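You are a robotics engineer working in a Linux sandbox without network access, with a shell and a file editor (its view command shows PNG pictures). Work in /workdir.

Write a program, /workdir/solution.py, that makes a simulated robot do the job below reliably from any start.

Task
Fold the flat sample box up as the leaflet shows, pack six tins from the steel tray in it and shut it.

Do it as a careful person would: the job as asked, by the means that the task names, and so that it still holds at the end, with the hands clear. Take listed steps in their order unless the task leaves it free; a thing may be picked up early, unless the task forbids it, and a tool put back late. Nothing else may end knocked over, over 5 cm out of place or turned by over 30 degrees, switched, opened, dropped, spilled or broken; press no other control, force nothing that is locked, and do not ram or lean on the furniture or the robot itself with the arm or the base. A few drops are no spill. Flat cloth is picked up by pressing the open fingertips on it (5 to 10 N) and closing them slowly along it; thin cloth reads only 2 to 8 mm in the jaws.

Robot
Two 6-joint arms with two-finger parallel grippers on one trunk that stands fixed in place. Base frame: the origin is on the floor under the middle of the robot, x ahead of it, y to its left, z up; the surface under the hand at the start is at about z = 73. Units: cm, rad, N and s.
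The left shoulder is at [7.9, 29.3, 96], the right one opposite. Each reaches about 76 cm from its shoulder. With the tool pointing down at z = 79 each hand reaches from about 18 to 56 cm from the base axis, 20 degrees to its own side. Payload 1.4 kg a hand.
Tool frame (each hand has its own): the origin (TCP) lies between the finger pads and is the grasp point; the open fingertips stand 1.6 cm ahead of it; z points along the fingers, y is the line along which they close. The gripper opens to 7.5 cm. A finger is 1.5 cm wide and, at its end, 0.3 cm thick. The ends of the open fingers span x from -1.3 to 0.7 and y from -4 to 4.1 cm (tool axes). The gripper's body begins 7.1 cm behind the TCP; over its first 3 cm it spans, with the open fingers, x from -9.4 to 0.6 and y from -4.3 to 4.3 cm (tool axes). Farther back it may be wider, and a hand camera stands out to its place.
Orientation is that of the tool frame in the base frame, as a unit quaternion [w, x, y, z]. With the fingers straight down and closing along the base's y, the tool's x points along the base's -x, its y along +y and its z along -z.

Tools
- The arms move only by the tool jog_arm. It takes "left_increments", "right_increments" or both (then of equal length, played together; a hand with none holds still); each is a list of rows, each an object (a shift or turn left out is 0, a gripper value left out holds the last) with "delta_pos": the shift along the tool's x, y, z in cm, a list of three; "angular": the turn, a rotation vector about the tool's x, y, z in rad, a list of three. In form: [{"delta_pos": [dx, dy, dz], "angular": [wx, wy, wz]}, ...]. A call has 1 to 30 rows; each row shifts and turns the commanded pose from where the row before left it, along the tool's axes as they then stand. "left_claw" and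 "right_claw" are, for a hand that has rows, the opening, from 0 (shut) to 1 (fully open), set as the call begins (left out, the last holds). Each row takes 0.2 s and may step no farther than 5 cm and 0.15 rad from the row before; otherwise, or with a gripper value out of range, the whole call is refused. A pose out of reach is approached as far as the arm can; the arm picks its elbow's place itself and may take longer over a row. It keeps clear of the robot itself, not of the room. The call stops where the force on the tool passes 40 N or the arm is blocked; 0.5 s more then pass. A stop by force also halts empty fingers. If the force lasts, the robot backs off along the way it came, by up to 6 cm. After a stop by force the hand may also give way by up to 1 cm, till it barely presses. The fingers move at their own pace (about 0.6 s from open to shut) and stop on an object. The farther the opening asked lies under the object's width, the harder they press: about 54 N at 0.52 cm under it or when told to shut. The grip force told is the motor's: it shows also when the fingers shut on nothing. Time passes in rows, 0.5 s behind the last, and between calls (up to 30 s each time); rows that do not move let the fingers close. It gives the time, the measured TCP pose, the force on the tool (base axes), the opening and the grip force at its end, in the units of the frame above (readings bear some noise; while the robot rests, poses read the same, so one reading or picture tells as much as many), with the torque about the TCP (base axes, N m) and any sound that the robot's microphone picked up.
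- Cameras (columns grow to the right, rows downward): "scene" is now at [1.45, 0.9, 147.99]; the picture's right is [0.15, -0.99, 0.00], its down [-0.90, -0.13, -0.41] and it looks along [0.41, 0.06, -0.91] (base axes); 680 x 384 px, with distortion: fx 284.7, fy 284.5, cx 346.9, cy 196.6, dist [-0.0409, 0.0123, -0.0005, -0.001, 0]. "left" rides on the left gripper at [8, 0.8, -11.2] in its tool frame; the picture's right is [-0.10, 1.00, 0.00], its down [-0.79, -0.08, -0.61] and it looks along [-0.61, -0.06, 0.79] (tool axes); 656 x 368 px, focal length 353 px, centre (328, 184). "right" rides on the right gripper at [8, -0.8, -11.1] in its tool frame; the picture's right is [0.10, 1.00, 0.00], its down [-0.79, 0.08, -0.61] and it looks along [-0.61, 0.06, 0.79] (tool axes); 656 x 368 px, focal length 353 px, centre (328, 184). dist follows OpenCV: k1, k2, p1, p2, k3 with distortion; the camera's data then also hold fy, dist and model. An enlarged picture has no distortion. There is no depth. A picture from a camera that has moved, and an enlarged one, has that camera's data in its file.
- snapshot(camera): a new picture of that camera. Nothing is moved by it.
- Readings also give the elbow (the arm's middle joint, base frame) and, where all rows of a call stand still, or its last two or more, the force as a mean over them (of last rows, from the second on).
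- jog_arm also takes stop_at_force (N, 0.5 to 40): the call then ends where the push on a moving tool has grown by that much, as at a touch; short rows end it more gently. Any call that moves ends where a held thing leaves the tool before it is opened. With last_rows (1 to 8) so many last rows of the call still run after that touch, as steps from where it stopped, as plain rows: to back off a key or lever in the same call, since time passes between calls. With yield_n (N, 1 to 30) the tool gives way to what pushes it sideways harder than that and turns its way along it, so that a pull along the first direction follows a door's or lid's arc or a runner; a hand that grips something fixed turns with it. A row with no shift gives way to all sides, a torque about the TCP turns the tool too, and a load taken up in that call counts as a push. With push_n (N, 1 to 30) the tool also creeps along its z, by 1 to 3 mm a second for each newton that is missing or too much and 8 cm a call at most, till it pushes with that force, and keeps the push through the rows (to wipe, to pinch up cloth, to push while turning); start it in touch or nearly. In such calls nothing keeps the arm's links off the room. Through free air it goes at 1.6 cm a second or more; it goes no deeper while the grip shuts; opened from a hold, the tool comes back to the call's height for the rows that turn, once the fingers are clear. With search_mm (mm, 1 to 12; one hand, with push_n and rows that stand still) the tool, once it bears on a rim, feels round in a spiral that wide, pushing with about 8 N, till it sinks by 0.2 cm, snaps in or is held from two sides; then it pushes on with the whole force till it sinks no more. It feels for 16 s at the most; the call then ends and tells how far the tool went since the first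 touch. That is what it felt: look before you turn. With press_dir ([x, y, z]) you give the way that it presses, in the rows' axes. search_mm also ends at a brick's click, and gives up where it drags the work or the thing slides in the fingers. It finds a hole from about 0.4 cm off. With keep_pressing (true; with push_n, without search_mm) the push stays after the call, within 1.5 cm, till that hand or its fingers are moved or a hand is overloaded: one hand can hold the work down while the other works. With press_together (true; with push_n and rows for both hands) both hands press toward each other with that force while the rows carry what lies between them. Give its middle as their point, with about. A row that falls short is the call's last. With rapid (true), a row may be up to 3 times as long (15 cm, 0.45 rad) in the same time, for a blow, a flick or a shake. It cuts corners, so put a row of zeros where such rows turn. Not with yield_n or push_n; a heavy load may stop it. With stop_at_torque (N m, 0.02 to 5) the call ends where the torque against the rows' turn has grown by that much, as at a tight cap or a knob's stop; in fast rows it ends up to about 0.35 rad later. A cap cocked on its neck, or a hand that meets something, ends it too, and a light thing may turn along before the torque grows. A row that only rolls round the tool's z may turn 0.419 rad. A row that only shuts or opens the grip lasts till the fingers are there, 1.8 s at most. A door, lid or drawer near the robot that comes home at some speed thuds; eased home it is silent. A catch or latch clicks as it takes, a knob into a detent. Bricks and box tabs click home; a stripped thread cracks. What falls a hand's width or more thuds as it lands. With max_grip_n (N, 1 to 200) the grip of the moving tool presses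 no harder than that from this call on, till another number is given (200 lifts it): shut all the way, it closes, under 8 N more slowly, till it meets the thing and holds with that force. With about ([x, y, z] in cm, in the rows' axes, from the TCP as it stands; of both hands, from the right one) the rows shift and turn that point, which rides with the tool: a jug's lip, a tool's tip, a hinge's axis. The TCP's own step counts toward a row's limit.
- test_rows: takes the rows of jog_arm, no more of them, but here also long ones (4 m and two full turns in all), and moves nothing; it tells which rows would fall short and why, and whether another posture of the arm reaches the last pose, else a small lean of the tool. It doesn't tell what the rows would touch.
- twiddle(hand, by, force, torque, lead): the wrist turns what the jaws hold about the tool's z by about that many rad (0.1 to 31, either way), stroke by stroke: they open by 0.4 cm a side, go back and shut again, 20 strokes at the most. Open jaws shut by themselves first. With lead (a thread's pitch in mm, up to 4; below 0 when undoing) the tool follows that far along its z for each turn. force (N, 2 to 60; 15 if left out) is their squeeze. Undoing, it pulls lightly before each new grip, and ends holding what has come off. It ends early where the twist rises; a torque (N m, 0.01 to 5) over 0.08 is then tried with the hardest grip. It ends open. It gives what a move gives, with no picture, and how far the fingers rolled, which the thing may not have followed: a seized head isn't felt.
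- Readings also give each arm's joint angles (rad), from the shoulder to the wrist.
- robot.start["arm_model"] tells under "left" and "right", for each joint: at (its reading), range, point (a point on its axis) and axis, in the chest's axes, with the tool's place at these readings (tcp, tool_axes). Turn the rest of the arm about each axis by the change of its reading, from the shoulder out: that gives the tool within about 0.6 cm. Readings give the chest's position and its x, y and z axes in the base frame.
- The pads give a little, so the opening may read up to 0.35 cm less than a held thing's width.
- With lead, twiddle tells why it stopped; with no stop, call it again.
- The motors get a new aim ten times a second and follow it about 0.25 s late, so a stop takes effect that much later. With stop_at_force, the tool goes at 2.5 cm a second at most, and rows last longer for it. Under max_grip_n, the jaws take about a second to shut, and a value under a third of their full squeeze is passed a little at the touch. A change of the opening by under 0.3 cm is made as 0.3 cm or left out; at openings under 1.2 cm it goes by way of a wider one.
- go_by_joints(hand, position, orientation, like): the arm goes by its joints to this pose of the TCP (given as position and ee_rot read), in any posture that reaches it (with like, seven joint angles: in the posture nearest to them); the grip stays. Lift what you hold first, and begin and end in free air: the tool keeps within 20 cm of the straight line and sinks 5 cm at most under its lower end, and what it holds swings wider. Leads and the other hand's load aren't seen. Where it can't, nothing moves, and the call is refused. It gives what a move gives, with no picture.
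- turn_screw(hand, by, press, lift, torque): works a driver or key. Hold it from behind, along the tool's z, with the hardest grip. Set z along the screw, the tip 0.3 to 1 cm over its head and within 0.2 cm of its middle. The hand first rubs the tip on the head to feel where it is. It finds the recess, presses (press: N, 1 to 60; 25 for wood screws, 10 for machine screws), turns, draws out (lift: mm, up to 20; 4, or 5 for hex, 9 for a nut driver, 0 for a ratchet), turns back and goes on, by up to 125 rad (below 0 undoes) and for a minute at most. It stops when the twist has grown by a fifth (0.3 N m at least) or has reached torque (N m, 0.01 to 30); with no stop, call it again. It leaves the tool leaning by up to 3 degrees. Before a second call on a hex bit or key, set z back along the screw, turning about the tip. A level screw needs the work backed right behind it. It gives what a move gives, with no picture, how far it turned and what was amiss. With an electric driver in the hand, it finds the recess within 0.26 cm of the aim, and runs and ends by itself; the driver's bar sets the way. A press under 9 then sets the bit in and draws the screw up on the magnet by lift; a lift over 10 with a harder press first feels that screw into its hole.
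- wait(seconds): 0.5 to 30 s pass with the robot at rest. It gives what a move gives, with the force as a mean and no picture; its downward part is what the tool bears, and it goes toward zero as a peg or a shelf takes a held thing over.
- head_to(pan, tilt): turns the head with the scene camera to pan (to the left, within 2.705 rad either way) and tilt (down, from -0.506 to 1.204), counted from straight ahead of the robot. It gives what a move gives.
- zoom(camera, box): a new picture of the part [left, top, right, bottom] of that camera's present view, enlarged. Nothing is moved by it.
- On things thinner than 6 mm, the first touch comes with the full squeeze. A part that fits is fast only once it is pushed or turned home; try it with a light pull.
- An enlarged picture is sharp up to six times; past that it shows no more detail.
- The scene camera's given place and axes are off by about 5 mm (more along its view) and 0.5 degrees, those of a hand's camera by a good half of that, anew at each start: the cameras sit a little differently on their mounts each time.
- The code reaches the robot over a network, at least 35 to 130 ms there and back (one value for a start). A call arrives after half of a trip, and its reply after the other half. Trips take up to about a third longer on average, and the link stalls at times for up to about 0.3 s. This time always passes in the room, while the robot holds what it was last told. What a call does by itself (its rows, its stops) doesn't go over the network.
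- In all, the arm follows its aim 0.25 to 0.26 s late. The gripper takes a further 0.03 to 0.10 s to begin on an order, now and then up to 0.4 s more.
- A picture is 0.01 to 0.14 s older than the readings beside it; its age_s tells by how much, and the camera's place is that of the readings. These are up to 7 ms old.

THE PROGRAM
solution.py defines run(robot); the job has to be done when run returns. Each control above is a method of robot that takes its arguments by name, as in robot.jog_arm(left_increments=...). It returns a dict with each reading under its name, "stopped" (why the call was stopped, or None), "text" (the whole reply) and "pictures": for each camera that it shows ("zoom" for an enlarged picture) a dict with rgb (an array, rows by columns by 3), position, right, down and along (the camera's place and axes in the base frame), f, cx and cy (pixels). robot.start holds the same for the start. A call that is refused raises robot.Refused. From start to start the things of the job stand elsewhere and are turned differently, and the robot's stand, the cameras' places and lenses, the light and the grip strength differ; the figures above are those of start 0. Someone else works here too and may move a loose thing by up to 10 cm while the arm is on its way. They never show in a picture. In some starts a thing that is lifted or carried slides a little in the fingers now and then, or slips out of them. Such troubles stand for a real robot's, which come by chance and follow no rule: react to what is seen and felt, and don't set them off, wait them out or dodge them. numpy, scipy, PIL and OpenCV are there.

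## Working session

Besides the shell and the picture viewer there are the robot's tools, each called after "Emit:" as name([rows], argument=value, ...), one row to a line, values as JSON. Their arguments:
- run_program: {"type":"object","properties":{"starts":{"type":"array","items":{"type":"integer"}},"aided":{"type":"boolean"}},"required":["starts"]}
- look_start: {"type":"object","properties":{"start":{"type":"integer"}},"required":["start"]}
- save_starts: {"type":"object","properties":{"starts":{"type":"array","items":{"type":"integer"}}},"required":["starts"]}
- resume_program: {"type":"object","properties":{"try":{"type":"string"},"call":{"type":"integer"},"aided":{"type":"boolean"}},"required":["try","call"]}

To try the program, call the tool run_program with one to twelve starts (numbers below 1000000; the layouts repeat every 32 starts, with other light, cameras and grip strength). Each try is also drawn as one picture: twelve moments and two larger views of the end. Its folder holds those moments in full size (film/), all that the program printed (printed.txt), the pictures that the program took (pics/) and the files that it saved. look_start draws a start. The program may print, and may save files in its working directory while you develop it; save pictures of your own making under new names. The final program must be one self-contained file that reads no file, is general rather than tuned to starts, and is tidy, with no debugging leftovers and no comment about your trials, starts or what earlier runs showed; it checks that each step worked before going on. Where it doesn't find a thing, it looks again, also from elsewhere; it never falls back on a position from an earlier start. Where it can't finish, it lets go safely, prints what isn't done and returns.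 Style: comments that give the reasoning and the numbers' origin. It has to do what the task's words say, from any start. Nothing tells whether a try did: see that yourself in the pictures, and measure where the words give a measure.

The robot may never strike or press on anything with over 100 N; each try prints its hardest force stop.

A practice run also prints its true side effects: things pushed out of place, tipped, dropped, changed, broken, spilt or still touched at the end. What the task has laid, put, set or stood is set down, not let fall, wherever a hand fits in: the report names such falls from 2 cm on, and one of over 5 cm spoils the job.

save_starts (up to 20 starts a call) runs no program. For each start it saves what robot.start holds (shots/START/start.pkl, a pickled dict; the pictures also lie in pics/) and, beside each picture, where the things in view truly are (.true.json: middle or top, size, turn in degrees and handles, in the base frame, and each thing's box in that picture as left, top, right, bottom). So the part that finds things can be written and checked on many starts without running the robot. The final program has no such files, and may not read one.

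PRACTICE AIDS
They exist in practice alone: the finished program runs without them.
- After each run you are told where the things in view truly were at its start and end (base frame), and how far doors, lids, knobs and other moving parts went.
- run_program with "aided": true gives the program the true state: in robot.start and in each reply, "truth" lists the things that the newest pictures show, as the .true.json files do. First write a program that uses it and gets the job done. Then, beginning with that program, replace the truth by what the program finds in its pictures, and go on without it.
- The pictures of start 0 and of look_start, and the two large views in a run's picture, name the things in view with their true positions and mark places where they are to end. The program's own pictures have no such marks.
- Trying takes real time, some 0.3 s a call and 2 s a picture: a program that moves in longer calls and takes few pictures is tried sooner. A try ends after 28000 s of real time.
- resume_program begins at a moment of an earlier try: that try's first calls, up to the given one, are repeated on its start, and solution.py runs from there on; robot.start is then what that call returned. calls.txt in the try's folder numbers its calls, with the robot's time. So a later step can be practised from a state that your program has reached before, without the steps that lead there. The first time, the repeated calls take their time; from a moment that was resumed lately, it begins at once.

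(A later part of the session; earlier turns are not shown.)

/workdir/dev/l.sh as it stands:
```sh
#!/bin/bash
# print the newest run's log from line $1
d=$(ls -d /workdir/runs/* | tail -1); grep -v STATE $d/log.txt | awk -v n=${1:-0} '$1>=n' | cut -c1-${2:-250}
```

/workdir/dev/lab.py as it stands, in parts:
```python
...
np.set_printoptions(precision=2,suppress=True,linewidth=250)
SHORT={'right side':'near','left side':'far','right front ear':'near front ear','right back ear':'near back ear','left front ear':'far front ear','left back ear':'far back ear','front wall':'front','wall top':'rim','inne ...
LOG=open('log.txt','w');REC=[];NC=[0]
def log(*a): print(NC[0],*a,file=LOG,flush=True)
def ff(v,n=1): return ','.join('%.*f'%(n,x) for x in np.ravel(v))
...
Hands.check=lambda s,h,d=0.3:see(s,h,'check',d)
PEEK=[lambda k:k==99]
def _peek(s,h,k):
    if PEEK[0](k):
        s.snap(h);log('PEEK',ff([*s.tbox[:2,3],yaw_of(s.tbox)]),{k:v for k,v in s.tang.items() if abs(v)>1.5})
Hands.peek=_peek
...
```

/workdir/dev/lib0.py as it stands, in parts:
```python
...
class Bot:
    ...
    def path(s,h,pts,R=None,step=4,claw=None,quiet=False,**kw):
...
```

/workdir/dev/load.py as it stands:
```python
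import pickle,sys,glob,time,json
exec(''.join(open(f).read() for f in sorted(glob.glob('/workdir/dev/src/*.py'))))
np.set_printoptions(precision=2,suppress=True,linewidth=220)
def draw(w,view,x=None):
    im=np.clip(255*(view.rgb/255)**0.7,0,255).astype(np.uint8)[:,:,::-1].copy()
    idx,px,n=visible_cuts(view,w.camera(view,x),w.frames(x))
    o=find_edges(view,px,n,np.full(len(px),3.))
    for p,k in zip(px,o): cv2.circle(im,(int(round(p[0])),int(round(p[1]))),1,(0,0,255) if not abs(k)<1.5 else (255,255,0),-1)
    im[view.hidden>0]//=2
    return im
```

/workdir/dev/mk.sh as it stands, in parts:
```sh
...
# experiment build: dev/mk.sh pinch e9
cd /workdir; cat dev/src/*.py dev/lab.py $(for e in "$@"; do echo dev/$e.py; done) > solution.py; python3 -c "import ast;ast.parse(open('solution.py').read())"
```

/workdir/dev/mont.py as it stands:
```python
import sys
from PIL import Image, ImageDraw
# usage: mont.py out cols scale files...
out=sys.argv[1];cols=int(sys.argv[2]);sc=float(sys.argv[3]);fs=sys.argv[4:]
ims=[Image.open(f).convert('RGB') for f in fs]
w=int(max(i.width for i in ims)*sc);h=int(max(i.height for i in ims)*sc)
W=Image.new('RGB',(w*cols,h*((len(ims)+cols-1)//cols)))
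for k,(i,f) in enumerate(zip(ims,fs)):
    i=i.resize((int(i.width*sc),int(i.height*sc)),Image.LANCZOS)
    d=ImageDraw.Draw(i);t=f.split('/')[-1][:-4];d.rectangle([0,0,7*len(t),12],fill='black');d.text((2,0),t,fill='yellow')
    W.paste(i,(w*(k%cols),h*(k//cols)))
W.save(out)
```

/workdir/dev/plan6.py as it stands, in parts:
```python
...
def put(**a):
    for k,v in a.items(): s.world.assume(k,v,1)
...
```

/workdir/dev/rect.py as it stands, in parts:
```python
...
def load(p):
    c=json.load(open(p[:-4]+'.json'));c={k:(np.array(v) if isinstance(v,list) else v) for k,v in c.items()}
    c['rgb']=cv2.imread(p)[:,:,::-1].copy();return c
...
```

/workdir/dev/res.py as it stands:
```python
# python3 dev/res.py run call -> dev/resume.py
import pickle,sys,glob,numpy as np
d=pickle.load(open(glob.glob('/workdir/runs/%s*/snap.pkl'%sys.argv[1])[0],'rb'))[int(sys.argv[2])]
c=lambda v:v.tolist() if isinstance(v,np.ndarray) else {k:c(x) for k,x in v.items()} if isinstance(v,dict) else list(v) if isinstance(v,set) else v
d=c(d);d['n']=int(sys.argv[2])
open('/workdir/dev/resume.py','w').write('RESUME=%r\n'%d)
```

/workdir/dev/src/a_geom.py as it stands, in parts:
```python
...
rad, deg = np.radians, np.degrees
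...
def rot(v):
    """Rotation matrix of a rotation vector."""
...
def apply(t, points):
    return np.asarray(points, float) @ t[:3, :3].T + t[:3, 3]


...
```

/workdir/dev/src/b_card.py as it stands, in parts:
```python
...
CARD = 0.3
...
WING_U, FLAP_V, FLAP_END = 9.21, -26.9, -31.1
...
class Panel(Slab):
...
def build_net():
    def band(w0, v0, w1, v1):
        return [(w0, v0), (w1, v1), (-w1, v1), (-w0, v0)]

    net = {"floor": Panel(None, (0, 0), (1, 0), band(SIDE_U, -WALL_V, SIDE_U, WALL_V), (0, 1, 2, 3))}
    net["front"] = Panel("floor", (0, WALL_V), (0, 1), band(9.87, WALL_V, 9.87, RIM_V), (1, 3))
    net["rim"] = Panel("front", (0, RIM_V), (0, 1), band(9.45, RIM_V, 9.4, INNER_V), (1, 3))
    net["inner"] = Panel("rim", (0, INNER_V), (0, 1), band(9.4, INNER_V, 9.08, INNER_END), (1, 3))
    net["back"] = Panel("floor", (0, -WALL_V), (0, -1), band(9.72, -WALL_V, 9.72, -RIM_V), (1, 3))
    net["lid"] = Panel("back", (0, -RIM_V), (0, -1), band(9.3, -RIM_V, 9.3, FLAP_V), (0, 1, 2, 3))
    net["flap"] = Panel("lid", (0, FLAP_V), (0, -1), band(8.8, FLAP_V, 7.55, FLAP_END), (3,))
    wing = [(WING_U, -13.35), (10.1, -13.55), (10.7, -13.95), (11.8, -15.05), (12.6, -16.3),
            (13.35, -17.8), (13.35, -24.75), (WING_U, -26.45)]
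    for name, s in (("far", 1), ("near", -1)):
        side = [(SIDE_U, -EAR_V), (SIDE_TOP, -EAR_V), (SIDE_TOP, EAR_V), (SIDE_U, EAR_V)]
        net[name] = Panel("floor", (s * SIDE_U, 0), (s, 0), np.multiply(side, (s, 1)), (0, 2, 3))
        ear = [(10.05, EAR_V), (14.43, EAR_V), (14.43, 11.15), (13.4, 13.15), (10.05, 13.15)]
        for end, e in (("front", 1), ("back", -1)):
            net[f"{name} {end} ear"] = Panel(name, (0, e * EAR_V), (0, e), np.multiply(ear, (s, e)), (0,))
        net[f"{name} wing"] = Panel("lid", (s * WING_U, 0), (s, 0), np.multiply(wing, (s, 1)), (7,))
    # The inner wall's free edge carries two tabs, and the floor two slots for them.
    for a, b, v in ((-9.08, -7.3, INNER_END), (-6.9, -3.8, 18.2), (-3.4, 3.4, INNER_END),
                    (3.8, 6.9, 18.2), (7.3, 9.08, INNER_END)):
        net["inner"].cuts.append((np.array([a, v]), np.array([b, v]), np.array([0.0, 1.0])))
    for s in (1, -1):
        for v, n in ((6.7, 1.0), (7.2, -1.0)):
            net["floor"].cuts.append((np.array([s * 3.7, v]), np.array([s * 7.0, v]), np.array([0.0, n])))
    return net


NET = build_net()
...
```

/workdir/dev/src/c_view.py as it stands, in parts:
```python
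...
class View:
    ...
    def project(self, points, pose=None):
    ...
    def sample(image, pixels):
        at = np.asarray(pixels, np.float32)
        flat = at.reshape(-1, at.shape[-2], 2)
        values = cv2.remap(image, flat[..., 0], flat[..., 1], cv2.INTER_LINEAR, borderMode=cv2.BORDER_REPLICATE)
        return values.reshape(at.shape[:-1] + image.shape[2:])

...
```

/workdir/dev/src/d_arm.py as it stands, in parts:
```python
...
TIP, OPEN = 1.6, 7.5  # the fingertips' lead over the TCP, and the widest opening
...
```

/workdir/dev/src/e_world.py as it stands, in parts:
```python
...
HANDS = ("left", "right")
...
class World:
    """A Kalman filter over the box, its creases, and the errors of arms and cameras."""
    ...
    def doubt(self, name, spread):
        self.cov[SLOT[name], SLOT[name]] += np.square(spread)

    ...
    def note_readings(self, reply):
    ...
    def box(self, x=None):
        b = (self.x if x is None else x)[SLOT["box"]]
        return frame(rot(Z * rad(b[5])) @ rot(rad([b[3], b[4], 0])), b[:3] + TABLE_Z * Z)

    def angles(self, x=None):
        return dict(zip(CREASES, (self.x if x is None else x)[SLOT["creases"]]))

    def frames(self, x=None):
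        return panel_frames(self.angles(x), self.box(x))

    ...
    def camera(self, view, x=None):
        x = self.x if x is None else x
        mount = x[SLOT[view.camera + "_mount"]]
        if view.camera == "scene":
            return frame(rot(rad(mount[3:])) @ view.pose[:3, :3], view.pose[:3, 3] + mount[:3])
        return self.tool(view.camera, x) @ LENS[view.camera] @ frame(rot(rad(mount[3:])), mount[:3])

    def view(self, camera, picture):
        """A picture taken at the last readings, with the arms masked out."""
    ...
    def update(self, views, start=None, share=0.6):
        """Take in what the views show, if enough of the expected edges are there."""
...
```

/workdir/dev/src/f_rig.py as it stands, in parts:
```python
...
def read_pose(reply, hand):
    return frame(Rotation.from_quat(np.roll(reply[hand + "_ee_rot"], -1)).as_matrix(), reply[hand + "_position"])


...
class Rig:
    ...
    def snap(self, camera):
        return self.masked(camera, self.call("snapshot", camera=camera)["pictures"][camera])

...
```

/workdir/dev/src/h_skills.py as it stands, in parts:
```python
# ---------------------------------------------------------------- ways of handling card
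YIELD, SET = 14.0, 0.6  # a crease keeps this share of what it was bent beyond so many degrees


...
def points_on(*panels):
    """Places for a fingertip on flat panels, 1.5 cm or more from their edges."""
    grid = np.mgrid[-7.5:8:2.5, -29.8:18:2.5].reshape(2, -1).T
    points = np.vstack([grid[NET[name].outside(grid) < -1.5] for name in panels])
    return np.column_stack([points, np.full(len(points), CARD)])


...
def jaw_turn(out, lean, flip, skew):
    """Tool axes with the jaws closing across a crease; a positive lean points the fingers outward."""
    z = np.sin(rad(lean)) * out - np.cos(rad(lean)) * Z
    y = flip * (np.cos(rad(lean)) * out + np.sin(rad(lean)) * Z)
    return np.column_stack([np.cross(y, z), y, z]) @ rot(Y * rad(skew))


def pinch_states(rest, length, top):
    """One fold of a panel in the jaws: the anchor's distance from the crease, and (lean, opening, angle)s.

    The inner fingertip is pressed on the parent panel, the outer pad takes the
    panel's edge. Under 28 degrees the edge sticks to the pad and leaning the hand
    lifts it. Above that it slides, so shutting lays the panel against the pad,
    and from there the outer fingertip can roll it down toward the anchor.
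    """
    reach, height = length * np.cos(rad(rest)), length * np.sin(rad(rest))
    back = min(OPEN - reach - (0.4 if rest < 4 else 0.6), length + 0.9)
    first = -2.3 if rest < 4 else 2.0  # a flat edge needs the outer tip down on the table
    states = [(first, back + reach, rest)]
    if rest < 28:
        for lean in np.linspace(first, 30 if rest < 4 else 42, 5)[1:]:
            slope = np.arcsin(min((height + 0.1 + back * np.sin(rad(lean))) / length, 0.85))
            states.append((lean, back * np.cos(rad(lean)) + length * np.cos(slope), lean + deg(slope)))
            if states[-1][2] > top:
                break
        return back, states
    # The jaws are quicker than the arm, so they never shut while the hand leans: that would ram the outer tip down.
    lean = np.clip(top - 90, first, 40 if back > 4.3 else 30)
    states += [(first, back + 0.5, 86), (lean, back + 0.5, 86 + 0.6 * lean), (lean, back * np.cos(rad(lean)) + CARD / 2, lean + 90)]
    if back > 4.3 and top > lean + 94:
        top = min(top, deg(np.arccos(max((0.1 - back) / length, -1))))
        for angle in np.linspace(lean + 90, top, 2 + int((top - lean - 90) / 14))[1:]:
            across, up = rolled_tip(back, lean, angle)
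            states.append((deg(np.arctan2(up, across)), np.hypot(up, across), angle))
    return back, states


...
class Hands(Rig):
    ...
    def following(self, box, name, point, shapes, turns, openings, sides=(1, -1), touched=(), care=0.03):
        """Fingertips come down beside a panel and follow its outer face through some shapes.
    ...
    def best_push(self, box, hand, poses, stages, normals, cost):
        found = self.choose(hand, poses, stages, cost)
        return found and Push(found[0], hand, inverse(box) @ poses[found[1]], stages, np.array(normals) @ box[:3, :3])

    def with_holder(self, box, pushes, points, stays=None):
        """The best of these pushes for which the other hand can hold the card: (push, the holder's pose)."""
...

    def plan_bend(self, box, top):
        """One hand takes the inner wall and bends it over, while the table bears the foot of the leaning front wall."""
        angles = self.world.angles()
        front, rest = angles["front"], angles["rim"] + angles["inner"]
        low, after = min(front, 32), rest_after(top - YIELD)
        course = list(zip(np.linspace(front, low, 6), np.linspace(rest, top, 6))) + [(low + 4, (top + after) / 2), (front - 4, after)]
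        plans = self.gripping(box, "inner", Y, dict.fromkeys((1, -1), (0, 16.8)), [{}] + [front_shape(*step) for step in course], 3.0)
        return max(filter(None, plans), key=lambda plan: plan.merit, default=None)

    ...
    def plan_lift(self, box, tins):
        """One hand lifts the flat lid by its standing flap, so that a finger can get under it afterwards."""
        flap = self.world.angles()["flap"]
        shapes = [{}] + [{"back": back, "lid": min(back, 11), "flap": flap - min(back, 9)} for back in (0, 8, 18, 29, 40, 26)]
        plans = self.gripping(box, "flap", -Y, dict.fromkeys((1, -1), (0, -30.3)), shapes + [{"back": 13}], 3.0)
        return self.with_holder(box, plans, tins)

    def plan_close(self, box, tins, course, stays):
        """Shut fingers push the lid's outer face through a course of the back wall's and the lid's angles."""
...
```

```bash
cd /workdir; dev/l.sh 731 130 | grep -v -e LOOK -e PEEK | head -40; ls runs/044_start10/pics/*.png | tail -n 17 | xargs -n1 basename | tr '\n' ' '; python3 dev/mont.py /tmp/m.png 4 0.6 $(ls runs/044_start10/pics/*.png | tail -n 16)
```

```text
731 NOTE all ['5.1,-2.9', '-1.1,-3.6', '-5.9,-3.7', '4.9,2.4', '-0.4,2.6', '-6.2,2.6']
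731 MARK packed
731 PLAN lift right 0.4 -0.00,-0.11,-0.99 -1.00,-0.00,0.00 -0.00,-0.34,-0.94 hold -0.2,3.0,4.2 0.22,-0.45,-0.87
732 r tip -8.2,-20.3,24.3 z -0.01,-0.00,-1.00 e -0.2,-0.2,-0.1 F -1,1,-2 M -0.05,-0.01,-0.02 w 5.06 0
733 l tip -0.0,2.4,5.9 z 0.22,-0.45,-0.86 e -0.2,0.1,0.0 F 2,-3,1 M 0.09,-0.02,-0.03 w 0.0 38
735 l tip -0.1,2.4,3.5 z 0.22,-0.45,-0.87 e -0.2,0.1,0.2 F 1,-2,1 M 0.13,0.02,0.00 w 0.0 38
736 l tip 0.0,2.2,2.7 z 0.22,-0.45,-0.86 e -0.1,-0.1,0.2 F -7,11,2 M -0.04,-0.02,0.05 w 0.0 37
737 l tip 0.1,2.0,2.6 z 0.22,-0.46,-0.86 e -0.1,-0.3,0.6 F 4,-6,5 M 0.14,0.08,0.02 w 0.0 37
738 l tip 0.0,1.8,2.5 z 0.21,-0.47,-0.85 e -0.1,-0.4,1.0 F 0,-0,9 M 0.15,0.05,0.05 w 0.0 38
739 l tip -0.0,2.2,2.1 z 0.21,-0.46,-0.86 e 0.9,-3.4,3.1 F 2,-3,14 M 0.09,0.09,-0.02 w 0.0 38
740 r tip -0.3,-26.1,6.5 z -0.00,-0.11,-0.99 e -0.2,0.0,0.3 F -4,2,1 M 0.07,-0.00,-0.03 w 2.94 0
742 r tip -0.1,-26.7,2.4 z 0.00,-0.11,-0.99 e -0.1,-0.1,0.3 F -1,2,2 M 0.03,0.03,-0.02 w 2.94 0
743 r tip -0.2,-26.9,2.1 z 0.00,-0.12,-0.99 e -0.2,-0.3,0.3 F -1,1,2 M -0.01,-0.01,0.12 w 0.26 29
745 r tip -0.2,-18.8,15.2 z 0.00,-0.73,-0.69 e -0.2,0.2,-0.4 F -5,-0,-4 M -0.02,-0.16,0.34 w 0.26 29
747 r tip -0.3,-25.9,6.4 z 0.00,-0.34,-0.94 e -0.3,-0.1,0.2 F -4,3,0 M -0.04,0.06,0.01 w 0.26 29
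748 r tip -0.3,-25.9,6.5 z 0.00,-0.34,-0.94 e -0.2,-0.1,0.2 F -0,0,0 M -0.01,-0.01,-0.02 w 2.05 0
749 r tip -0.4,-24.6,10.1 z -0.00,-0.33,-0.94 e -0.3,-0.2,-0.0 F 2,-0,-2 M 0.01,-0.04,0.05 w 2.05 0
750 MARK lifted
750 PLAN close right 0.3 0.50,0.61,-0.61 -0.87,0.35,-0.35 0.50,0.00,-0.87 hold -0.3,3.3,4.1 0.30,-0.60,-0.74
751 l tip 0.4,2.7,5.0 z 0.21,-0.45,-0.87 e -0.1,0.1,-0.3 F -2,3,-1 M -0.11,-0.00,0.01 w 0.0 37
752 l tip 0.1,2.5,5.6 z 0.29,-0.60,-0.75 e -0.1,0.2,-0.3 F 5,-8,-2 M 0.08,0.02,-0.05 w 0.0 38
754 l tip 0.1,2.5,3.6 z 0.30,-0.60,-0.74 e -0.1,0.1,0.1 F -1,0,3 M 0.11,0.04,0.05 w 0.0 37
755 l tip 0.1,2.4,2.8 z 0.30,-0.60,-0.74 e -0.1,0.0,0.1 F -1,-0,3 M 0.08,0.04,0.05 w 0.0 37
756 l tip 0.1,2.2,2.7 z 0.30,-0.61,-0.73 e -0.0,-0.1,0.4 F -4,3,4 M 0.08,0.05,-0.01 w 0.0 37
757 l tip 0.1,2.0,2.5 z 0.29,-0.62,-0.73 e 0.0,-0.3,0.8 F -0,1,5 M 0.13,0.00,0.04 w 0.0 37
758 l tip 0.3,1.7,2.6 z 0.30,-0.63,-0.72 e 0.1,-0.6,1.1 F -5,7,7 M 0.08,0.06,0.02 w 0.0 38
759 l tip -0.0,2.1,2.0 z 0.29,-0.62,-0.73 e 1.6,-4.2,4.5 F 1,-2,14 M -0.11,0.04,-0.05 w 0.0 37
760 r tip -2.0,-28.1,5.2 z 0.49,0.62,-0.62 e -0.2,0.0,0.2 F 0,-0,3 M -0.00,0.09,0.03 w 0.0 16
762 r tip -0.3,-26.1,1.1 z 0.49,0.61,-0.62 e -0.3,-0.0,0.2 F -2,1,2 M -0.04,0.04,0.08 w 0.0 16
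763 r tip 0.0,-22.2,9.0 z 0.50,0.61,-0.61 e -0.3,-0.3,-0.1 F 2,-7,-1 M -0.04,0.04,0.06 w 0.0 16
765 r tip -0.1,-17.4,13.8 z 0.50,0.61,-0.62 e -0.3,-0.5,-0.3 F 3,-7,-3 M -0.04,0.03,0.06 w 0.0 16
767 r tip -0.0,-11.7,16.6 z 0.50,0.62,-0.60 e -0.2,-0.3,-0.1 F 3,-5,-1 M -0.13,-0.01,0.04 w 0.0 16
769 r tip -0.2,-6.1,17.1 z 0.50,0.63,-0.60 e -0.3,-0.1,0.1 F 4,-4,-1 M 0.06,0.01,0.08 w 0.0 16
771 r tip 0.0,-2.2,15.8 z 0.51,0.46,-0.73 e -0.3,-0.1,0.0 F 4,-1,0 M 0.07,-0.01,0.11 w 0.0 16
773 l tip 0.1,2.4,4.7 z 0.28,-0.61,-0.74 e -0.1,0.0,-0.1 F 3,-5,-3 M -0.07,0.00,0.01 w 0.0 37
774 l tip -4.1,64.1,24.3 z -0.00,-0.01,-1.00 e 0.2,0.2,-0.2 F 4,1,2 M -0.05,0.03,0.01 w 0.0 38
775 r tip -0.0,0.4,13.9 z 0.50,0.33,-0.80 e -0.4,-0.1,-0.0 F 5,-1,0 M 0.03,0.10,0.09 w 0.0 16
777 r tip 0.0,2.5,11.7 z 0.50,0.19,-0.84 e -0.3,-0.1,0.1 F -0,-0,0 M 0.01,0.03,0.04 w 0.0 16
779 r tip -0.1,3.7,8.8 z 0.50,0.05,-0.86 e -0.4,-0.1,0.3 F -1,-0,3 M -0.02,0.10,0.07 w 0.0 16
781 r tip -0.2,4.3,5.3 z 0.50,-0.01,-0.87 e -0.4,-0.1,0.0 F -3,-1,2 M 0.02,0.01,0.06 w 0.0 16
796_right.png 799_left.png 806_right.png 809_right.png 811_right.png 816_right.png 819_left.png 827_right.png 830_right.png 832_right.png 834_right.png 836_right.png 838_right.png 842_right.png 844_right.png 846_right.png 848_right.png 
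```

View /tmp/m.png

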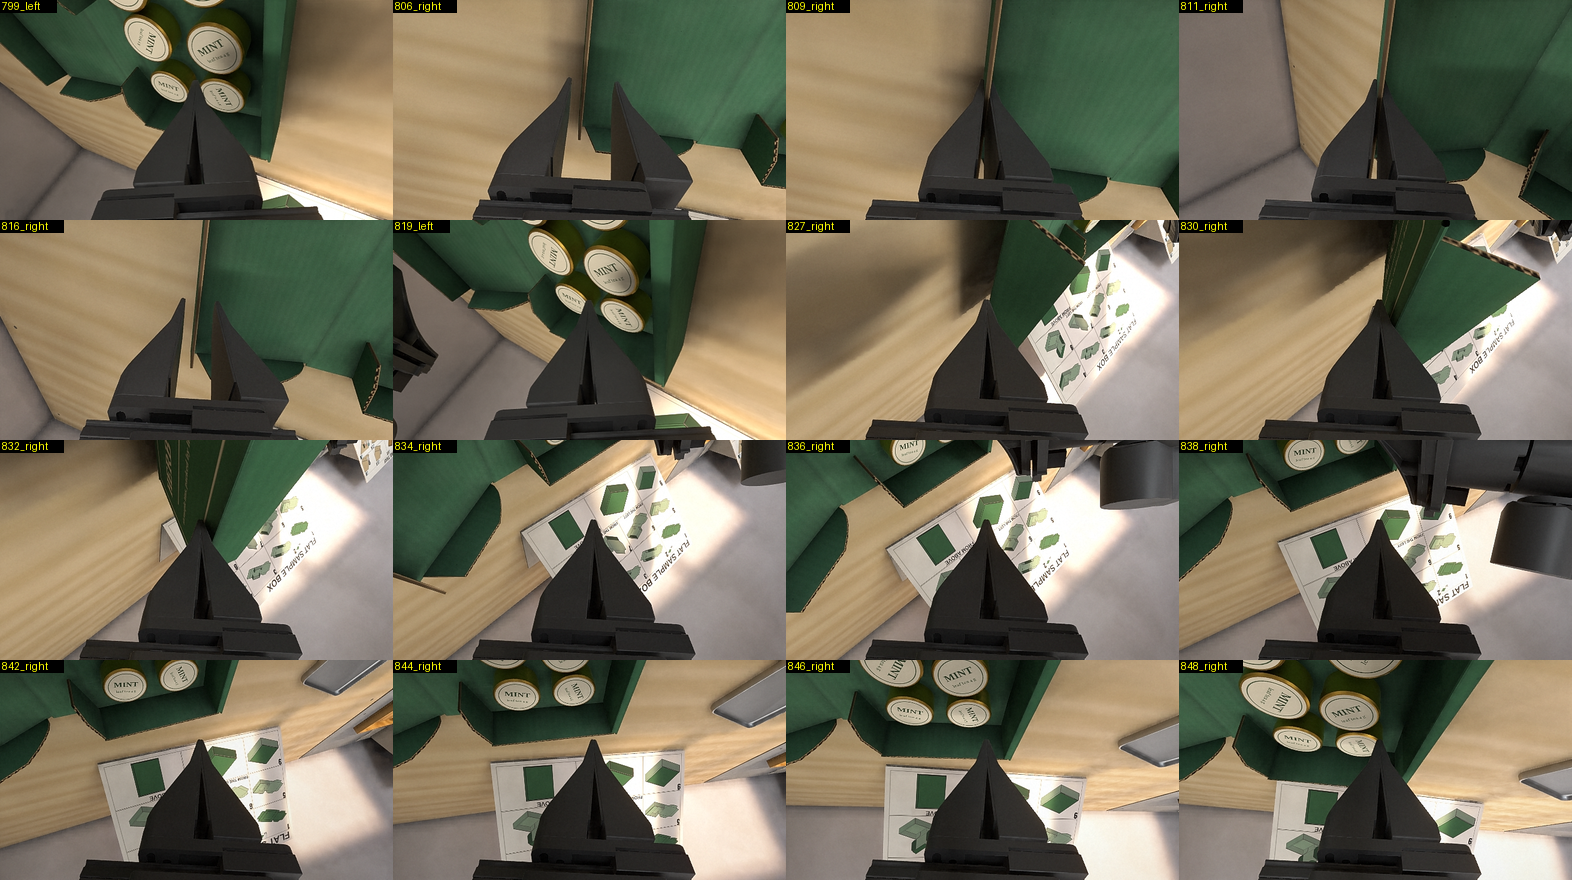

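View /workdir/runs/044_start10/film.png

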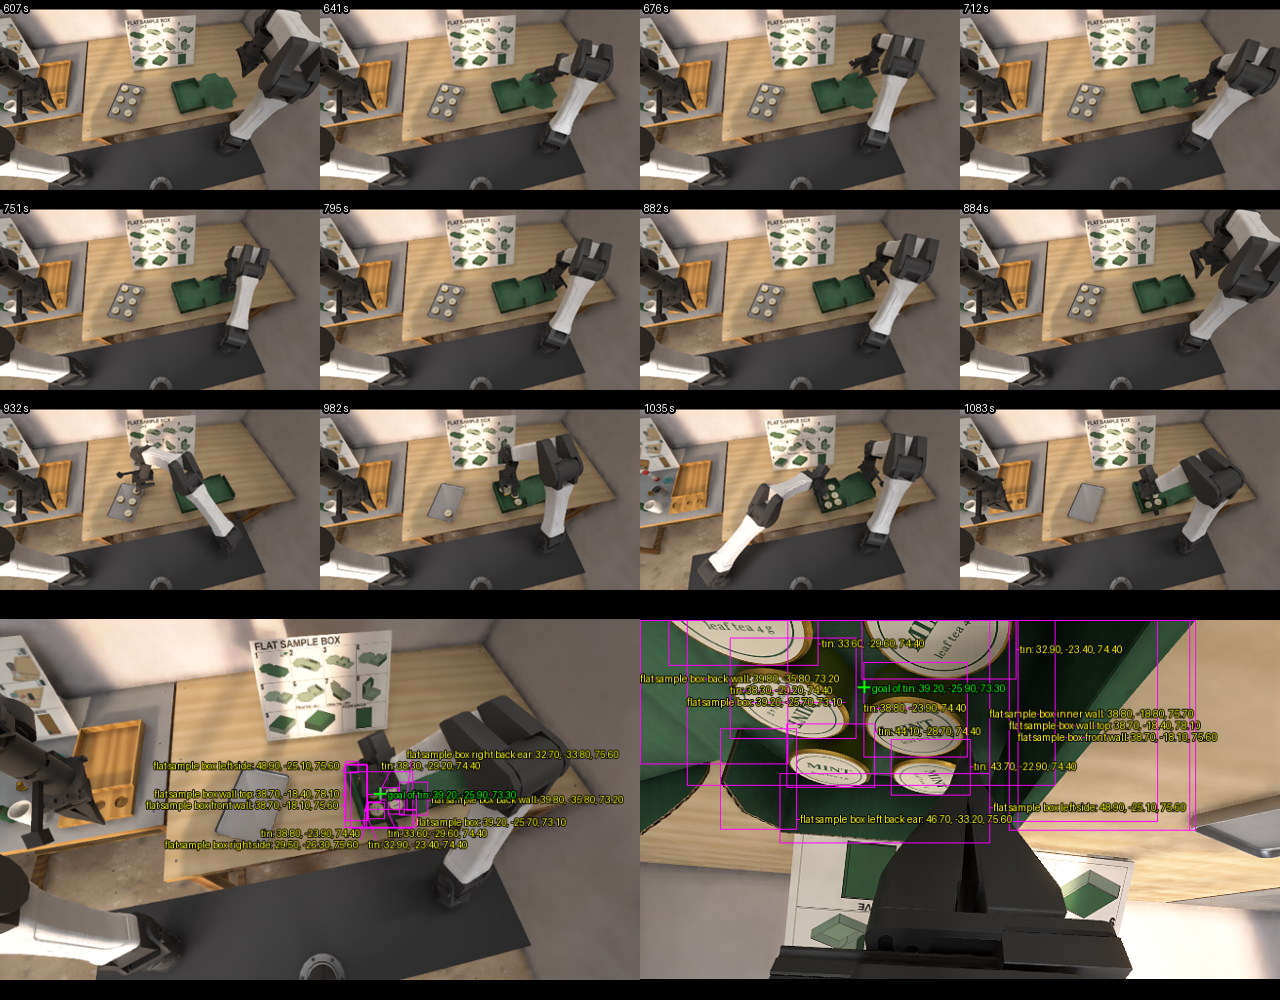

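```bash
cd /workdir; grep -E "PLAN|PEEK|free" runs/040_start10/log.txt | sed "s/ front ear/F/g;s/ back ear/B/g;s/'//g;s/: /=/g;s/, / /g;s/np.float64//" | awk '$1>215 && $1<338' | sed 's/box [^ ]* //' | cut -c1-190; grep -h -B1 -A3 "PEEK" runs/039_start10/log.txt | grep -E "PEEK" | sed "s/ front ear/F/g;s/ back ear/B/g;s/'//g;s/: /=/g;s/, / /g" | head -20 | cut -c1-150
```

```text
263 LOOK free True 64/67 true 39.9,-24.1,5.0 {far=(86 86.0) farF=(-14 None) farB=(-14 None) near=(79 79.6)}
263 PLAN farB right 0.1 -0.10,-0.00,-0.99 -0.06,-1.00,0.01 -0.07,-0.00,-1.00 hold -2.0,15.6,1.9 -0.00,-0.00,-1.00
276 PEEK 38.7,-23.8,-1.0 {farB=142.6 far=78.8 farF=-13.7}
280 LOOK free True 88/93 true 38.9,-23.7,-0.0 {far=(80 80.3) farF=(-14 -13.7) farB=(77 77.1) near=(79 None)}
280 PLAN nearB right 0.5 0.18,0.21,-0.96 -0.02,0.98,0.21 -0.14,0.03,-0.99 hold -0.6,15.2,1.9 -0.00,-0.00,-1.00
295 PEEK 38.8,-23.7,-0.0 {nearB=158.5 near=76.3 farF=-13.6}
299 LOOK free True 82/89 true 38.8,-23.7,-0.0 {far=(80 None) farF=(-14 -13.6) farB=(77 None) near=(79 79.7) nearB=(83 82.8)}
299 PLAN nearF right 0.5 0.18,-0.21,-0.96 -0.02,-0.98,0.21 -0.14,-0.03,-0.99 hold 7.8,15.4,2.0 0.00,-0.50,-0.87
314 PEEK 38.6,-23.6,-1.0 {nearF=156.4 near=74.5 farF=-13.6 nearB=82.7 far=80.3}
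318 LOOK free True 48/57 true 38.6,-23.6,-1.0 {inner=(2 0.9) far=(80 80.3) farF=(-14 -13.6) farB=(77 None) near=(80 80.0) nearF=(82 81.9) nearB=(83 82.7)}
318 PLAN farF right 0.3 -0.17,-0.00,-0.99 -0.07,1.00,0.01 -0.07,-0.00,-1.00 hold -7.3,15.6,2.0 0.23,-0.13,-0.97
332 PEEK 39.7,-23.4,3.0 {farF=144.7 far=80.8 nearF=81.9 farB=77.0 near=79.9}
336 LOOK free True 59/64 true 39.6,-23.5,3.0 {front=(0 -1.8) far=(84 84.5) farF=(78 78.5) farB=(77 77.0) near=(80 79.9) nearF=(82 81.9) nearB=(83 None)}
337 PLAN rim (right -2.7 1 -12 (1.8) -2,7,1,6,7,10,14,7,21,22,7,31,30,7,42)
289 PEEK 37.8,-25.9,5.0 {farB=-14.6 rim=7.3 inner=13.5 farF=-13.7 far=86.7}
291 PEEK 37.8,-25.9,5.0 {farB=43.1 rim=7.3 inner=13.5 far=83.4 farF=-13.7}
293 PEEK 37.7,-25.8,4.0 {farB=149.1 rim=7.3 far=81.7 inner=13.5 farF=-13.7}
311 PEEK 37.7,-25.9,4.0 {farF=21.0 farB=77.9 inner=13.5 rim=7.3}
317 PEEK 37.7,-25.9,4.0 {farF=126.4 far=81.1 farB=77.9 rim=7.3}
333 PEEK 37.7,-26.1,4.0 {rim=7.3 inner=13.5 near=78.6}
335 PEEK 37.7,-26.1,4.0 {nearB=52.2 rim=7.3 inner=13.5 near=79.2}
337 PEEK 37.7,-26.1,4.0 {nearB=157.7 rim=7.3 near=77.0 inner=13.5 farF=72.2}
354 PEEK 37.7,-26.0,4.0 {nearF=26.2 rim=7.4 inner=13.5 nearB=82.0 farB=77.8}
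362 PEEK 37.7,-26.1,4.0 {nearF=141.8 near=67.3 nearB=81.9 farB=77.8 rim=7.4}
377 PEEK 37.7,-26.1,4.0 {nearF=97.2 rim=7.4 inner=13.5 nearB=81.9 near=73.5}
394 PEEK 37.7,-26.1,4.0 {inner=25.8 rim=18.3 nearB=81.9 front=9.1 near=73.1 farF=72.1 farB=77.8}
396 PEEK 37.7,-26.1,4.0 {inner=24.5 rim=17.6 nearB=81.9 front=20.4 near=73.1 nearF=80.8 farF=72.1}
398 PEEK 37.7,-26.1,4.0 {inner=27.6 rim=20.0 nearB=81.9 front=43.7 near=73.1 nearF=80.8 farF=74.8}
400 PEEK 37.7,-26.1,4.0 {inner=27.6 rim=20.0 nearB=81.9 front=66.1 near=73.1 nearF=81.0 farF=82.3}
402 PEEK 37.7,-26.1,4.0 {inner=30.8 rim=21.7 nearB=81.9 front=84.5 near=73.1 nearF=88.3 farF=88.0}
406 PEEK 37.7,-26.1,4.0 {inner=22.8 rim=25.1 nearB=81.9 front=101.8 near=72.1 nearF=142.7 farF=137.4}
409 PEEK 37.7,-26.1,4.0 {rim=31.6 inner=40.7 front=102.8 nearB=81.8 near=70.3 farF=141.7 nearF=142.8}
412 PEEK 37.7,-26.1,4.0 {rim=33.5 inner=40.6 front=102.6 nearB=81.8 near=71.5 farF=144.0 nearF=144.8}
414 PEEK 37.7,-26.1,4.0 {rim=33.7 inner=42.0 front=101.9 nearB=81.8 near=71.8 farF=144.4 nearF=145.2}
```

```bash
cd /workdir; dev/l.sh 562 130 | grep -v -e LOOK | head -22; python3 - <<'EOF'
import glob
f=sorted(glob.glob('runs/044_start10/pics/*.png'));print([x.split('/')[-1][:3] for x in f][:32])
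EOF
```

```text
562 MARK near wing
562 PLAN flap ('right', -3, -1, 0, np.float64(2.9), '-2,7,0,6,7,11,14,7,25,22,7,38,30,6,52')
563 r tip -3.2,-27.7,1.8 z -0.00,0.04,-1.00 e -0.2,0.0,0.2 F -0,1,-0 M 0.05,-0.03,-0.07 w 7.49 0
565 r tip -3.2,-27.7,1.0 z -0.00,0.04,-1.00 e -0.3,-0.1,0.2 F 2,-1,0 M 0.02,0.05,-0.01 w 7.49 0
566 r tip -3.3,-27.7,0.3 z -0.00,0.04,-1.00 e -0.3,0.0,0.4 F -2,1,7 M -0.10,0.01,0.02 w 7.49 0
567 r tip -3.3,-28.0,0.1 z -0.01,0.02,-1.00 e -1.5,1.1,1.1 F 3,-0,21 M 0.67,0.14,-0.01 w 7.46 0
568 r tip -3.4,-28.0,0.1 z -0.02,0.03,-1.00 e -1.6,1.3,1.3 F -3,7,25 M -0.62,-0.16,0.11 w 7.42 0
569 r tip -3.4,-27.9,0.1 z -0.02,0.03,-1.00 e -1.5,1.2,1.2 F 2,4,22 M -0.42,-0.01,0.05 w 7.42 0
570 r tip -3.4,-28.0,0.1 z -0.02,0.02,-1.00 e -1.5,1.1,1.2 F 1,1,23 M 0.21,0.03,0.03 w 7.42 0
571 r tip -3.3,-27.9,0.1 z -0.01,0.02,-1.00 e -1.5,1.2,1.2 F 3,-0,24 M 0.91,0.18,-0.07 w 7.14 12
572 r tip -3.2,-26.3,1.6 z 0.01,-0.47,-0.88 e -0.3,-2.0,2.0 F -0,-1,22 M 0.52,0.16,-0.02 w 5.47 0
573 PEEK 39.1,-25.3,3.0 {'flap': 5.2, 'near wing': 92.8, 'far wing': 94.3, 'near back ear': 81.9, 'far back ear': 76.1, 'near': 89
574 r tip -3.2,-27.1,1.9 z -0.01,-0.44,-0.90 e -0.3,-0.9,0.8 F -1,2,12 M 0.23,0.02,-0.01 w 6.66 0
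575 r tip -3.3,-27.5,6.1 z -0.01,-0.07,-1.00 e -0.3,0.2,-0.1 F -1,1,-2 M -0.05,-0.02,0.03 w 7.49 0
576 PLAN flap ('right', -3, -1, 0, np.float64(2.7), '2,7,5,12,7,27,22,6,43,32,6,59,42,6,75')
577 r tip -3.2,-27.6,2.6 z -0.00,-0.03,-1.00 e -0.2,0.3,0.2 F -6,4,1 M 0.00,0.06,-0.01 w 7.49 0
579 r tip -3.1,-27.8,1.2 z -0.00,-0.04,-1.00 e -0.2,0.2,0.1 F -1,1,2 M -0.01,0.03,-0.02 w 7.49 0
580 r tip -3.2,-27.8,0.6 z -0.00,-0.03,-1.00 e -0.2,0.1,0.3 F 4,-3,7 M 0.32,0.03,-0.09 w 7.49 0
581 r tip -3.1,-27.8,0.3 z 0.00,-0.03,-1.00 e -1.3,1.0,1.2 F 1,-1,27 M 1.17,0.20,-0.04 w 7.49 0
582 r tip -3.2,-27.6,0.3 z -0.00,-0.02,-1.00 e -1.4,1.1,1.2 F 1,-0,26 M 1.06,0.15,-0.01 w 7.07 6
583 r tip -3.1,-25.0,1.2 z 0.02,-0.61,-0.79 e -0.2,-2.5,2.7 F 2,3,26 M 0.04,0.14,-0.02 w 3.07 0
584 PEEK 39.1,-25.4,3.0 {'flap': 6.2, 'near wing': 92.8, 'far wing': 94.3, 'near back ear': 81.9, 'far back ear': 76.1, 'near': 89
['569', '571', '577', '581', '583', '589', '592', '594', '602', '605', '607', '619', '622', '624', '633', '636', '638', '645', '648', '650', '657', '660', '662', '669', '672', '675', '681', '684', '686', '693', '696', '698']
```

```bash
cd /workdir; cat > dev/replay.py <<'EOF'
from load import *
from PIL import Image
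def pics(run):
    d=glob.glob('/workdir/runs/%s_*'%run)[0];R=pickle.load(open(d+'/rec.pkl','rb'));out=[]
    for f in sorted(glob.glob(d+'/pics/*.png')):
        j=json.load(open(f[:-4]+'.json'));out.append((f,j))
    return d,R,out
def picture(f,j): return dict(j,rgb=np.array(Image.open(f).convert('RGB')))
EOF
python3 - <<'EOF'
import sys;sys.path.insert(0,'dev')
from replay import *
d,R,P=pics('044');print(P[11][0],P[11][1]);
S=pickle.load(open(d+'/snap.pkl','rb'))[562]
ims=[]
for f,j in (P[12],P[14]):
    w=World();w.x=S['x'].copy();w.cov=S['cov'].copy()
    r=min(R,key=lambda a:abs(a[1]['t']-j['t']+0.05))[1] if 't' in j else min(R,key=lambda a:np.linalg.norm(apply(read_pose(a[1],'right'),[8,-.8,-11.1])-j['position']))[1]
    w.note_readings(r);v=w.view('right',picture(f,j));w.doubt('box',[.3,.3,0,0,0,1]);w.doubt('flap',3);print(f,w.update([v]),len(w.found),len(w.expected),w.angles()['flap'])
    ims.append(cv2.resize(draw(w,v),None,fx=1.3,fy=1.3))
cv2.imwrite('/tmp/m.png',np.hstack(ims))
EOF
```

```text
/workdir/runs/044_start10/pics/619_right.png {'position': [35.98, -38.72, 85.57], 'right': [0.9614, 0.1632, -0.2216], 'down': [0.2658, -0.7595, 0.5937], 'along': [-0.0714, -0.6297, -0.7735], 'f': 352.8, 'cx': 328.0, 'cy': 184.0, 'age_s': 0.086}
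/workdir/runs/044_start10/pics/622_right.png True 32 32 0.42294352312693034
/workdir/runs/044_start10/pics/633_right.png True 25 32 -0.68784179428355
```

View /tmp/m.png

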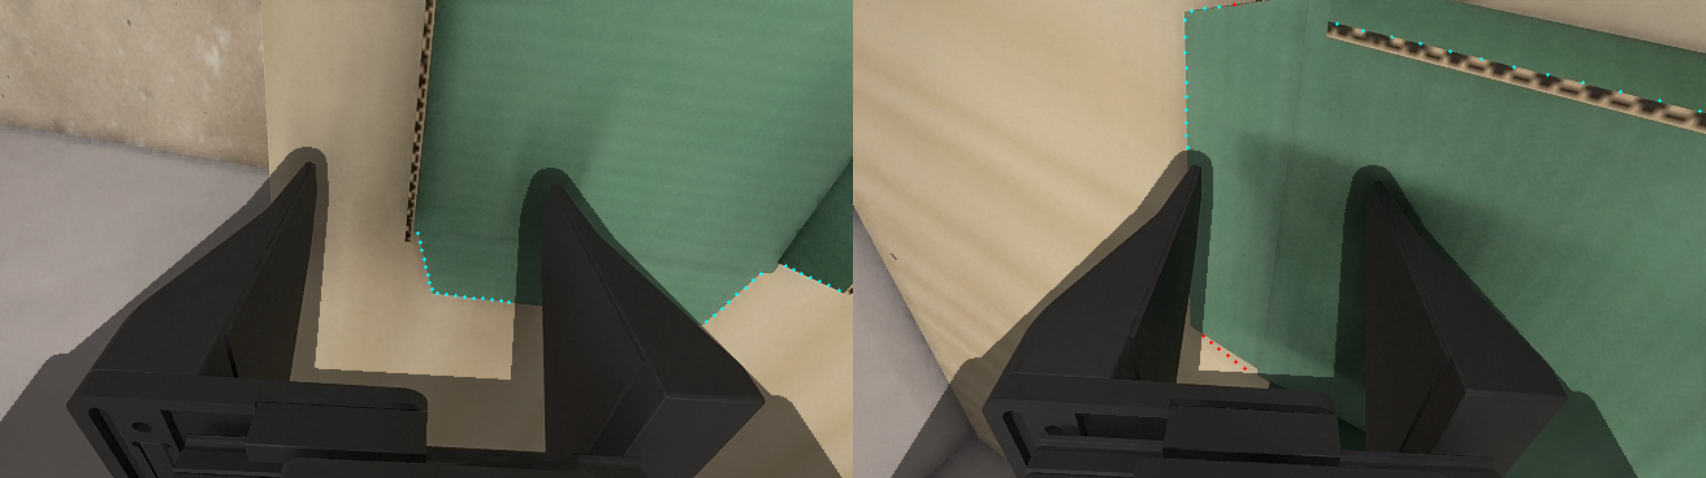

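```bash
cd /workdir; python3 - <<'EOF'
import sys;sys.path.insert(0,'dev')
from replay import *
d,R,P=pics('044')
S=pickle.load(open(d+'/snap.pkl','rb'))[562]
ims=[]
for k in (15,16):
    f,j=P[k]
    w=World();w.x=S['x'].copy();w.cov=S['cov'].copy()
    r=min(R,key=lambda a:np.linalg.norm(apply(read_pose(a[1],'right'),[8,-.8,-11.1])-j['position']))[1]
    w.note_readings(r);v=w.view('right',picture(f,j));w.doubt('box',[.3,.3,0,0,0,1]);w.doubt('flap',5);print(f,w.update([v]),len(w.found),len(w.expected),w.angles()['flap'])
    g=np.mgrid[-11:11:0.025,-32:-24:0.025].transpose(1,2,0);pts=np.dstack([g,np.full(g.shape[:2],CARD)])
    F=w.frames();px=np.where((g[...,1:]<FLAP_V),v.project(apply(F['flap'],pts),w.camera(v)),v.project(apply(F['lid'],pts),w.camera(v)))
    im=np.ascontiguousarray(v.sample(v.rgb,px).clip(0,255).astype(np.uint8).transpose(1,0,2)[:,:,::-1])
    for n in ('flap','lid'): cv2.polylines(im,[np.round((NET[n].outline-[-11,-32])/0.025).astype(np.int32)],True,(0,0,255),1)
    ims.append(im)
cv2.imwrite('/tmp/m.png',cv2.resize(np.vstack(ims),None,fx=1.5,fy=1.5))
EOF
```

```text
/workdir/runs/044_start10/pics/636_right.png True 57 74 1.404150267297487
/workdir/runs/044_start10/pics/638_right.png True 51 59 2.6162838384691898
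```

View /tmp/m.png

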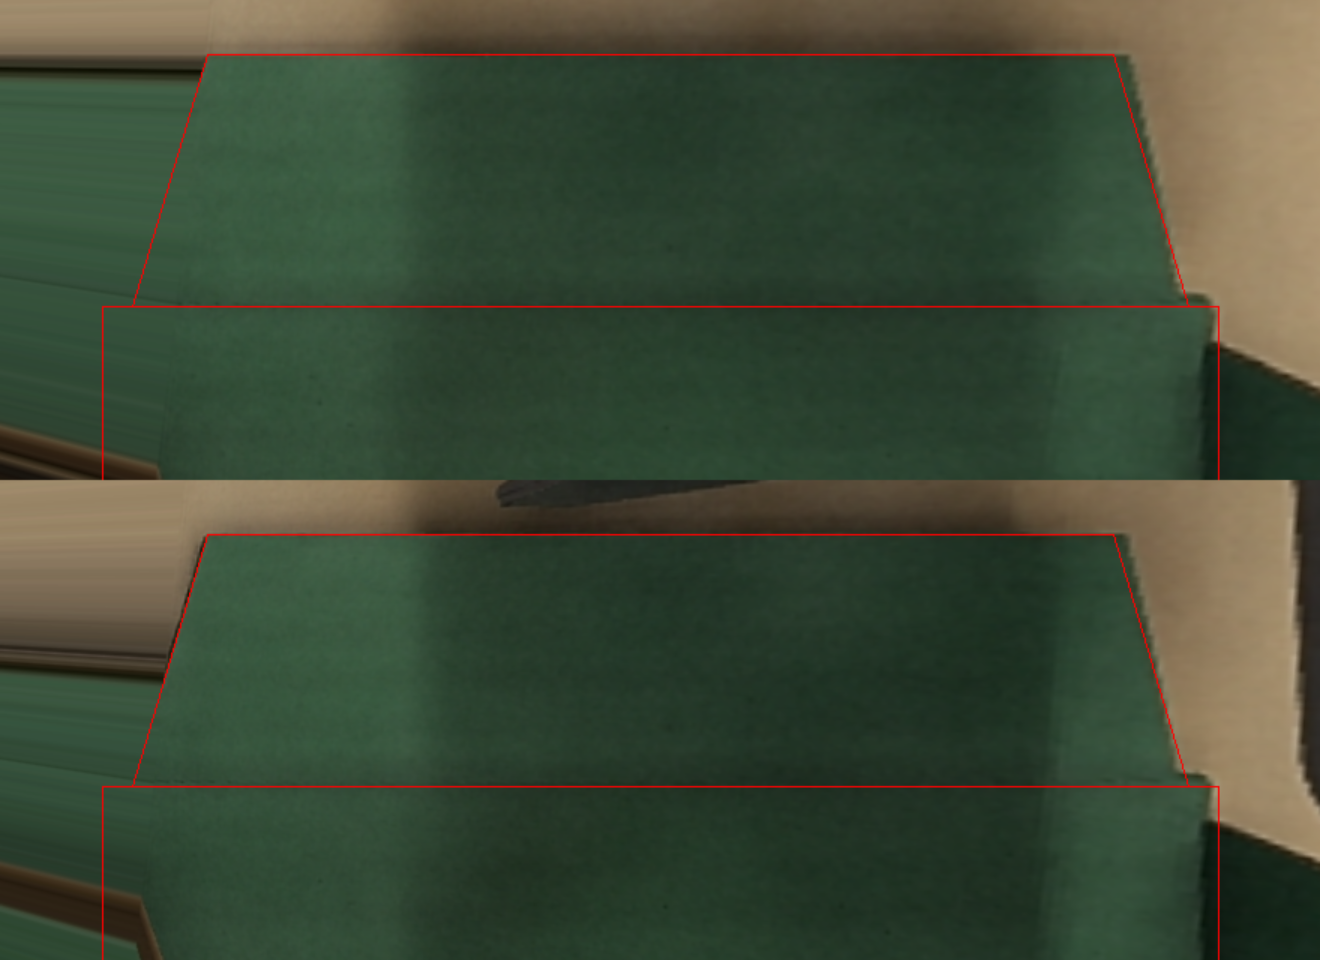

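```bash
cd /workdir
python3 - <<'EOF'
p='dev/src/b_card.py';s=open(p).read()
s=s.replace('band(8.8, FLAP_V, 7.55, FLAP_END)','band(8.7, FLAP_V, 7.72, FLAP_END)')
open(p,'w').write(s)
p='dev/src/h_skills.py';s=open(p).read()
s=s.replace('YIELD, SET = 14.0, 0.6  # a crease keeps this share of what it was bent beyond so many degrees\n','YIELD, SET = 15.0, 0.6  # a crease keeps this share of what it was bent beyond so many degrees\nFLAT = 12  # a panel lifted by fewer degrees has its edge within a centimetre of the table\n')
s=s.replace('rest < 4','rest < FLAT')
s=s.replace('(22, 15) if rest < FLAT else (26, 8)','(26 if plan.name == "flap" else 22, 16) if rest < FLAT else (26, 9)')
s=s.replace('''    def plan_bend(self''','''    def plan_flatten(self, box, name):
        """Shut fingers push a back ear round till it lies on its side, which the locked front wall now holds.

        The rising back wall meets an ear's lower edge, and below 85 degrees it
        does so within the friction's cone. No grip turns an ear far enough for that.
        """
        signs, rest = np.sign(NET[name].outline[0]), self.world.angles()[name]
        shapes = [{}] + [{name: angle} for angle in (*np.linspace(rest + 15, 176, 5), 135, 95, 75)]
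        shares = np.interp([rest] + [shape[name] for shape in shapes[1:]], (rest, 176), (0, 1))
        options = [(first, last, lean, flip, skew) for first, last in ((90, 180), (105, 165), (120, 150), (90, 135), (135, 180))
                   for lean in (20, 8) for flip in (1, -1) for skew in (0, 15, -15, 30, -30)]
        turns = np.array([[jaw_turn(box[:3, :3] @ rot(Z * rad(first + share * (last - first)) * signs.prod()) @ (-signs[0] * X), lean, flip, skew)
                           for share in shares] for first, last, lean, flip, skew in options])
        poses, stages, normals, cost = self.following(box, name, signs * (13, 10.9), shapes, turns, [0] * len(shapes), touched=(NET[name].parent,))
        cost += np.array([abs(skew) / 70 + (90 - last + first) / 150 for first, last, _, _, skew in options])
        pushes = [self.best_push(box, hand, poses, stages, normals[:-3], cost) for hand in HANDS]
        return self.with_holder(box, pushes, points_on("floor", "back", "lid"))

    def plan_bend(self''')
s=s.replace('"flap": flap - min(back, 9)}','"flap": flap - min(back, 4)}')
open(p,'w').write(s)
p='dev/lab.py';s=open(p).read()
s=s.replace("s.snap(h);log('PEEK'","s.snap(PEEK[1] or h);log('PEEK'").replace("PEEK=[lambda k:k==99]","PEEK=[lambda k:k==99,None]")
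open(p,'w').write(s)
EOF
python3 dev/res.py 044 650
cat > dev/plan9.py <<'EOF'
from plan6 import *
for n in ('far back ear','near back ear'):
    t=time.time();p=s.plan_flatten(s.world.box(),n);print(n,d(p),time.time()-t)
    if p:
        for T,N in zip(p[0].poses,list(p[0].normals)+[Z]*3): print('   ',ff(apply(T,TIP*Z)),ff(T[:3,2],2),ff(T[:3,0],2),ff(N))
put(**{'far back ear':94,'near back ear':94})
B=s.world.box();pts=points_on('floor');print('lift',d(s.plan_lift(B,pts)));put(back=15,lid=3)
print(d(s.plan_close(B,pts,[(30,10),(50,10),(70,10),(88,12),(90,30),(90,45),(88,60),(83,76),(83,85),(88,92)],7)))
EOF
python3 dev/plan9.py
```

```text
far back ear None 0.5895943641662598
near back ear None 0.46401286125183105
lift ('r', np.float64(0.4), '0.0,-0.1,-1.0', '0.0,-0.3,-0.9', '-3,3,2')
None
```

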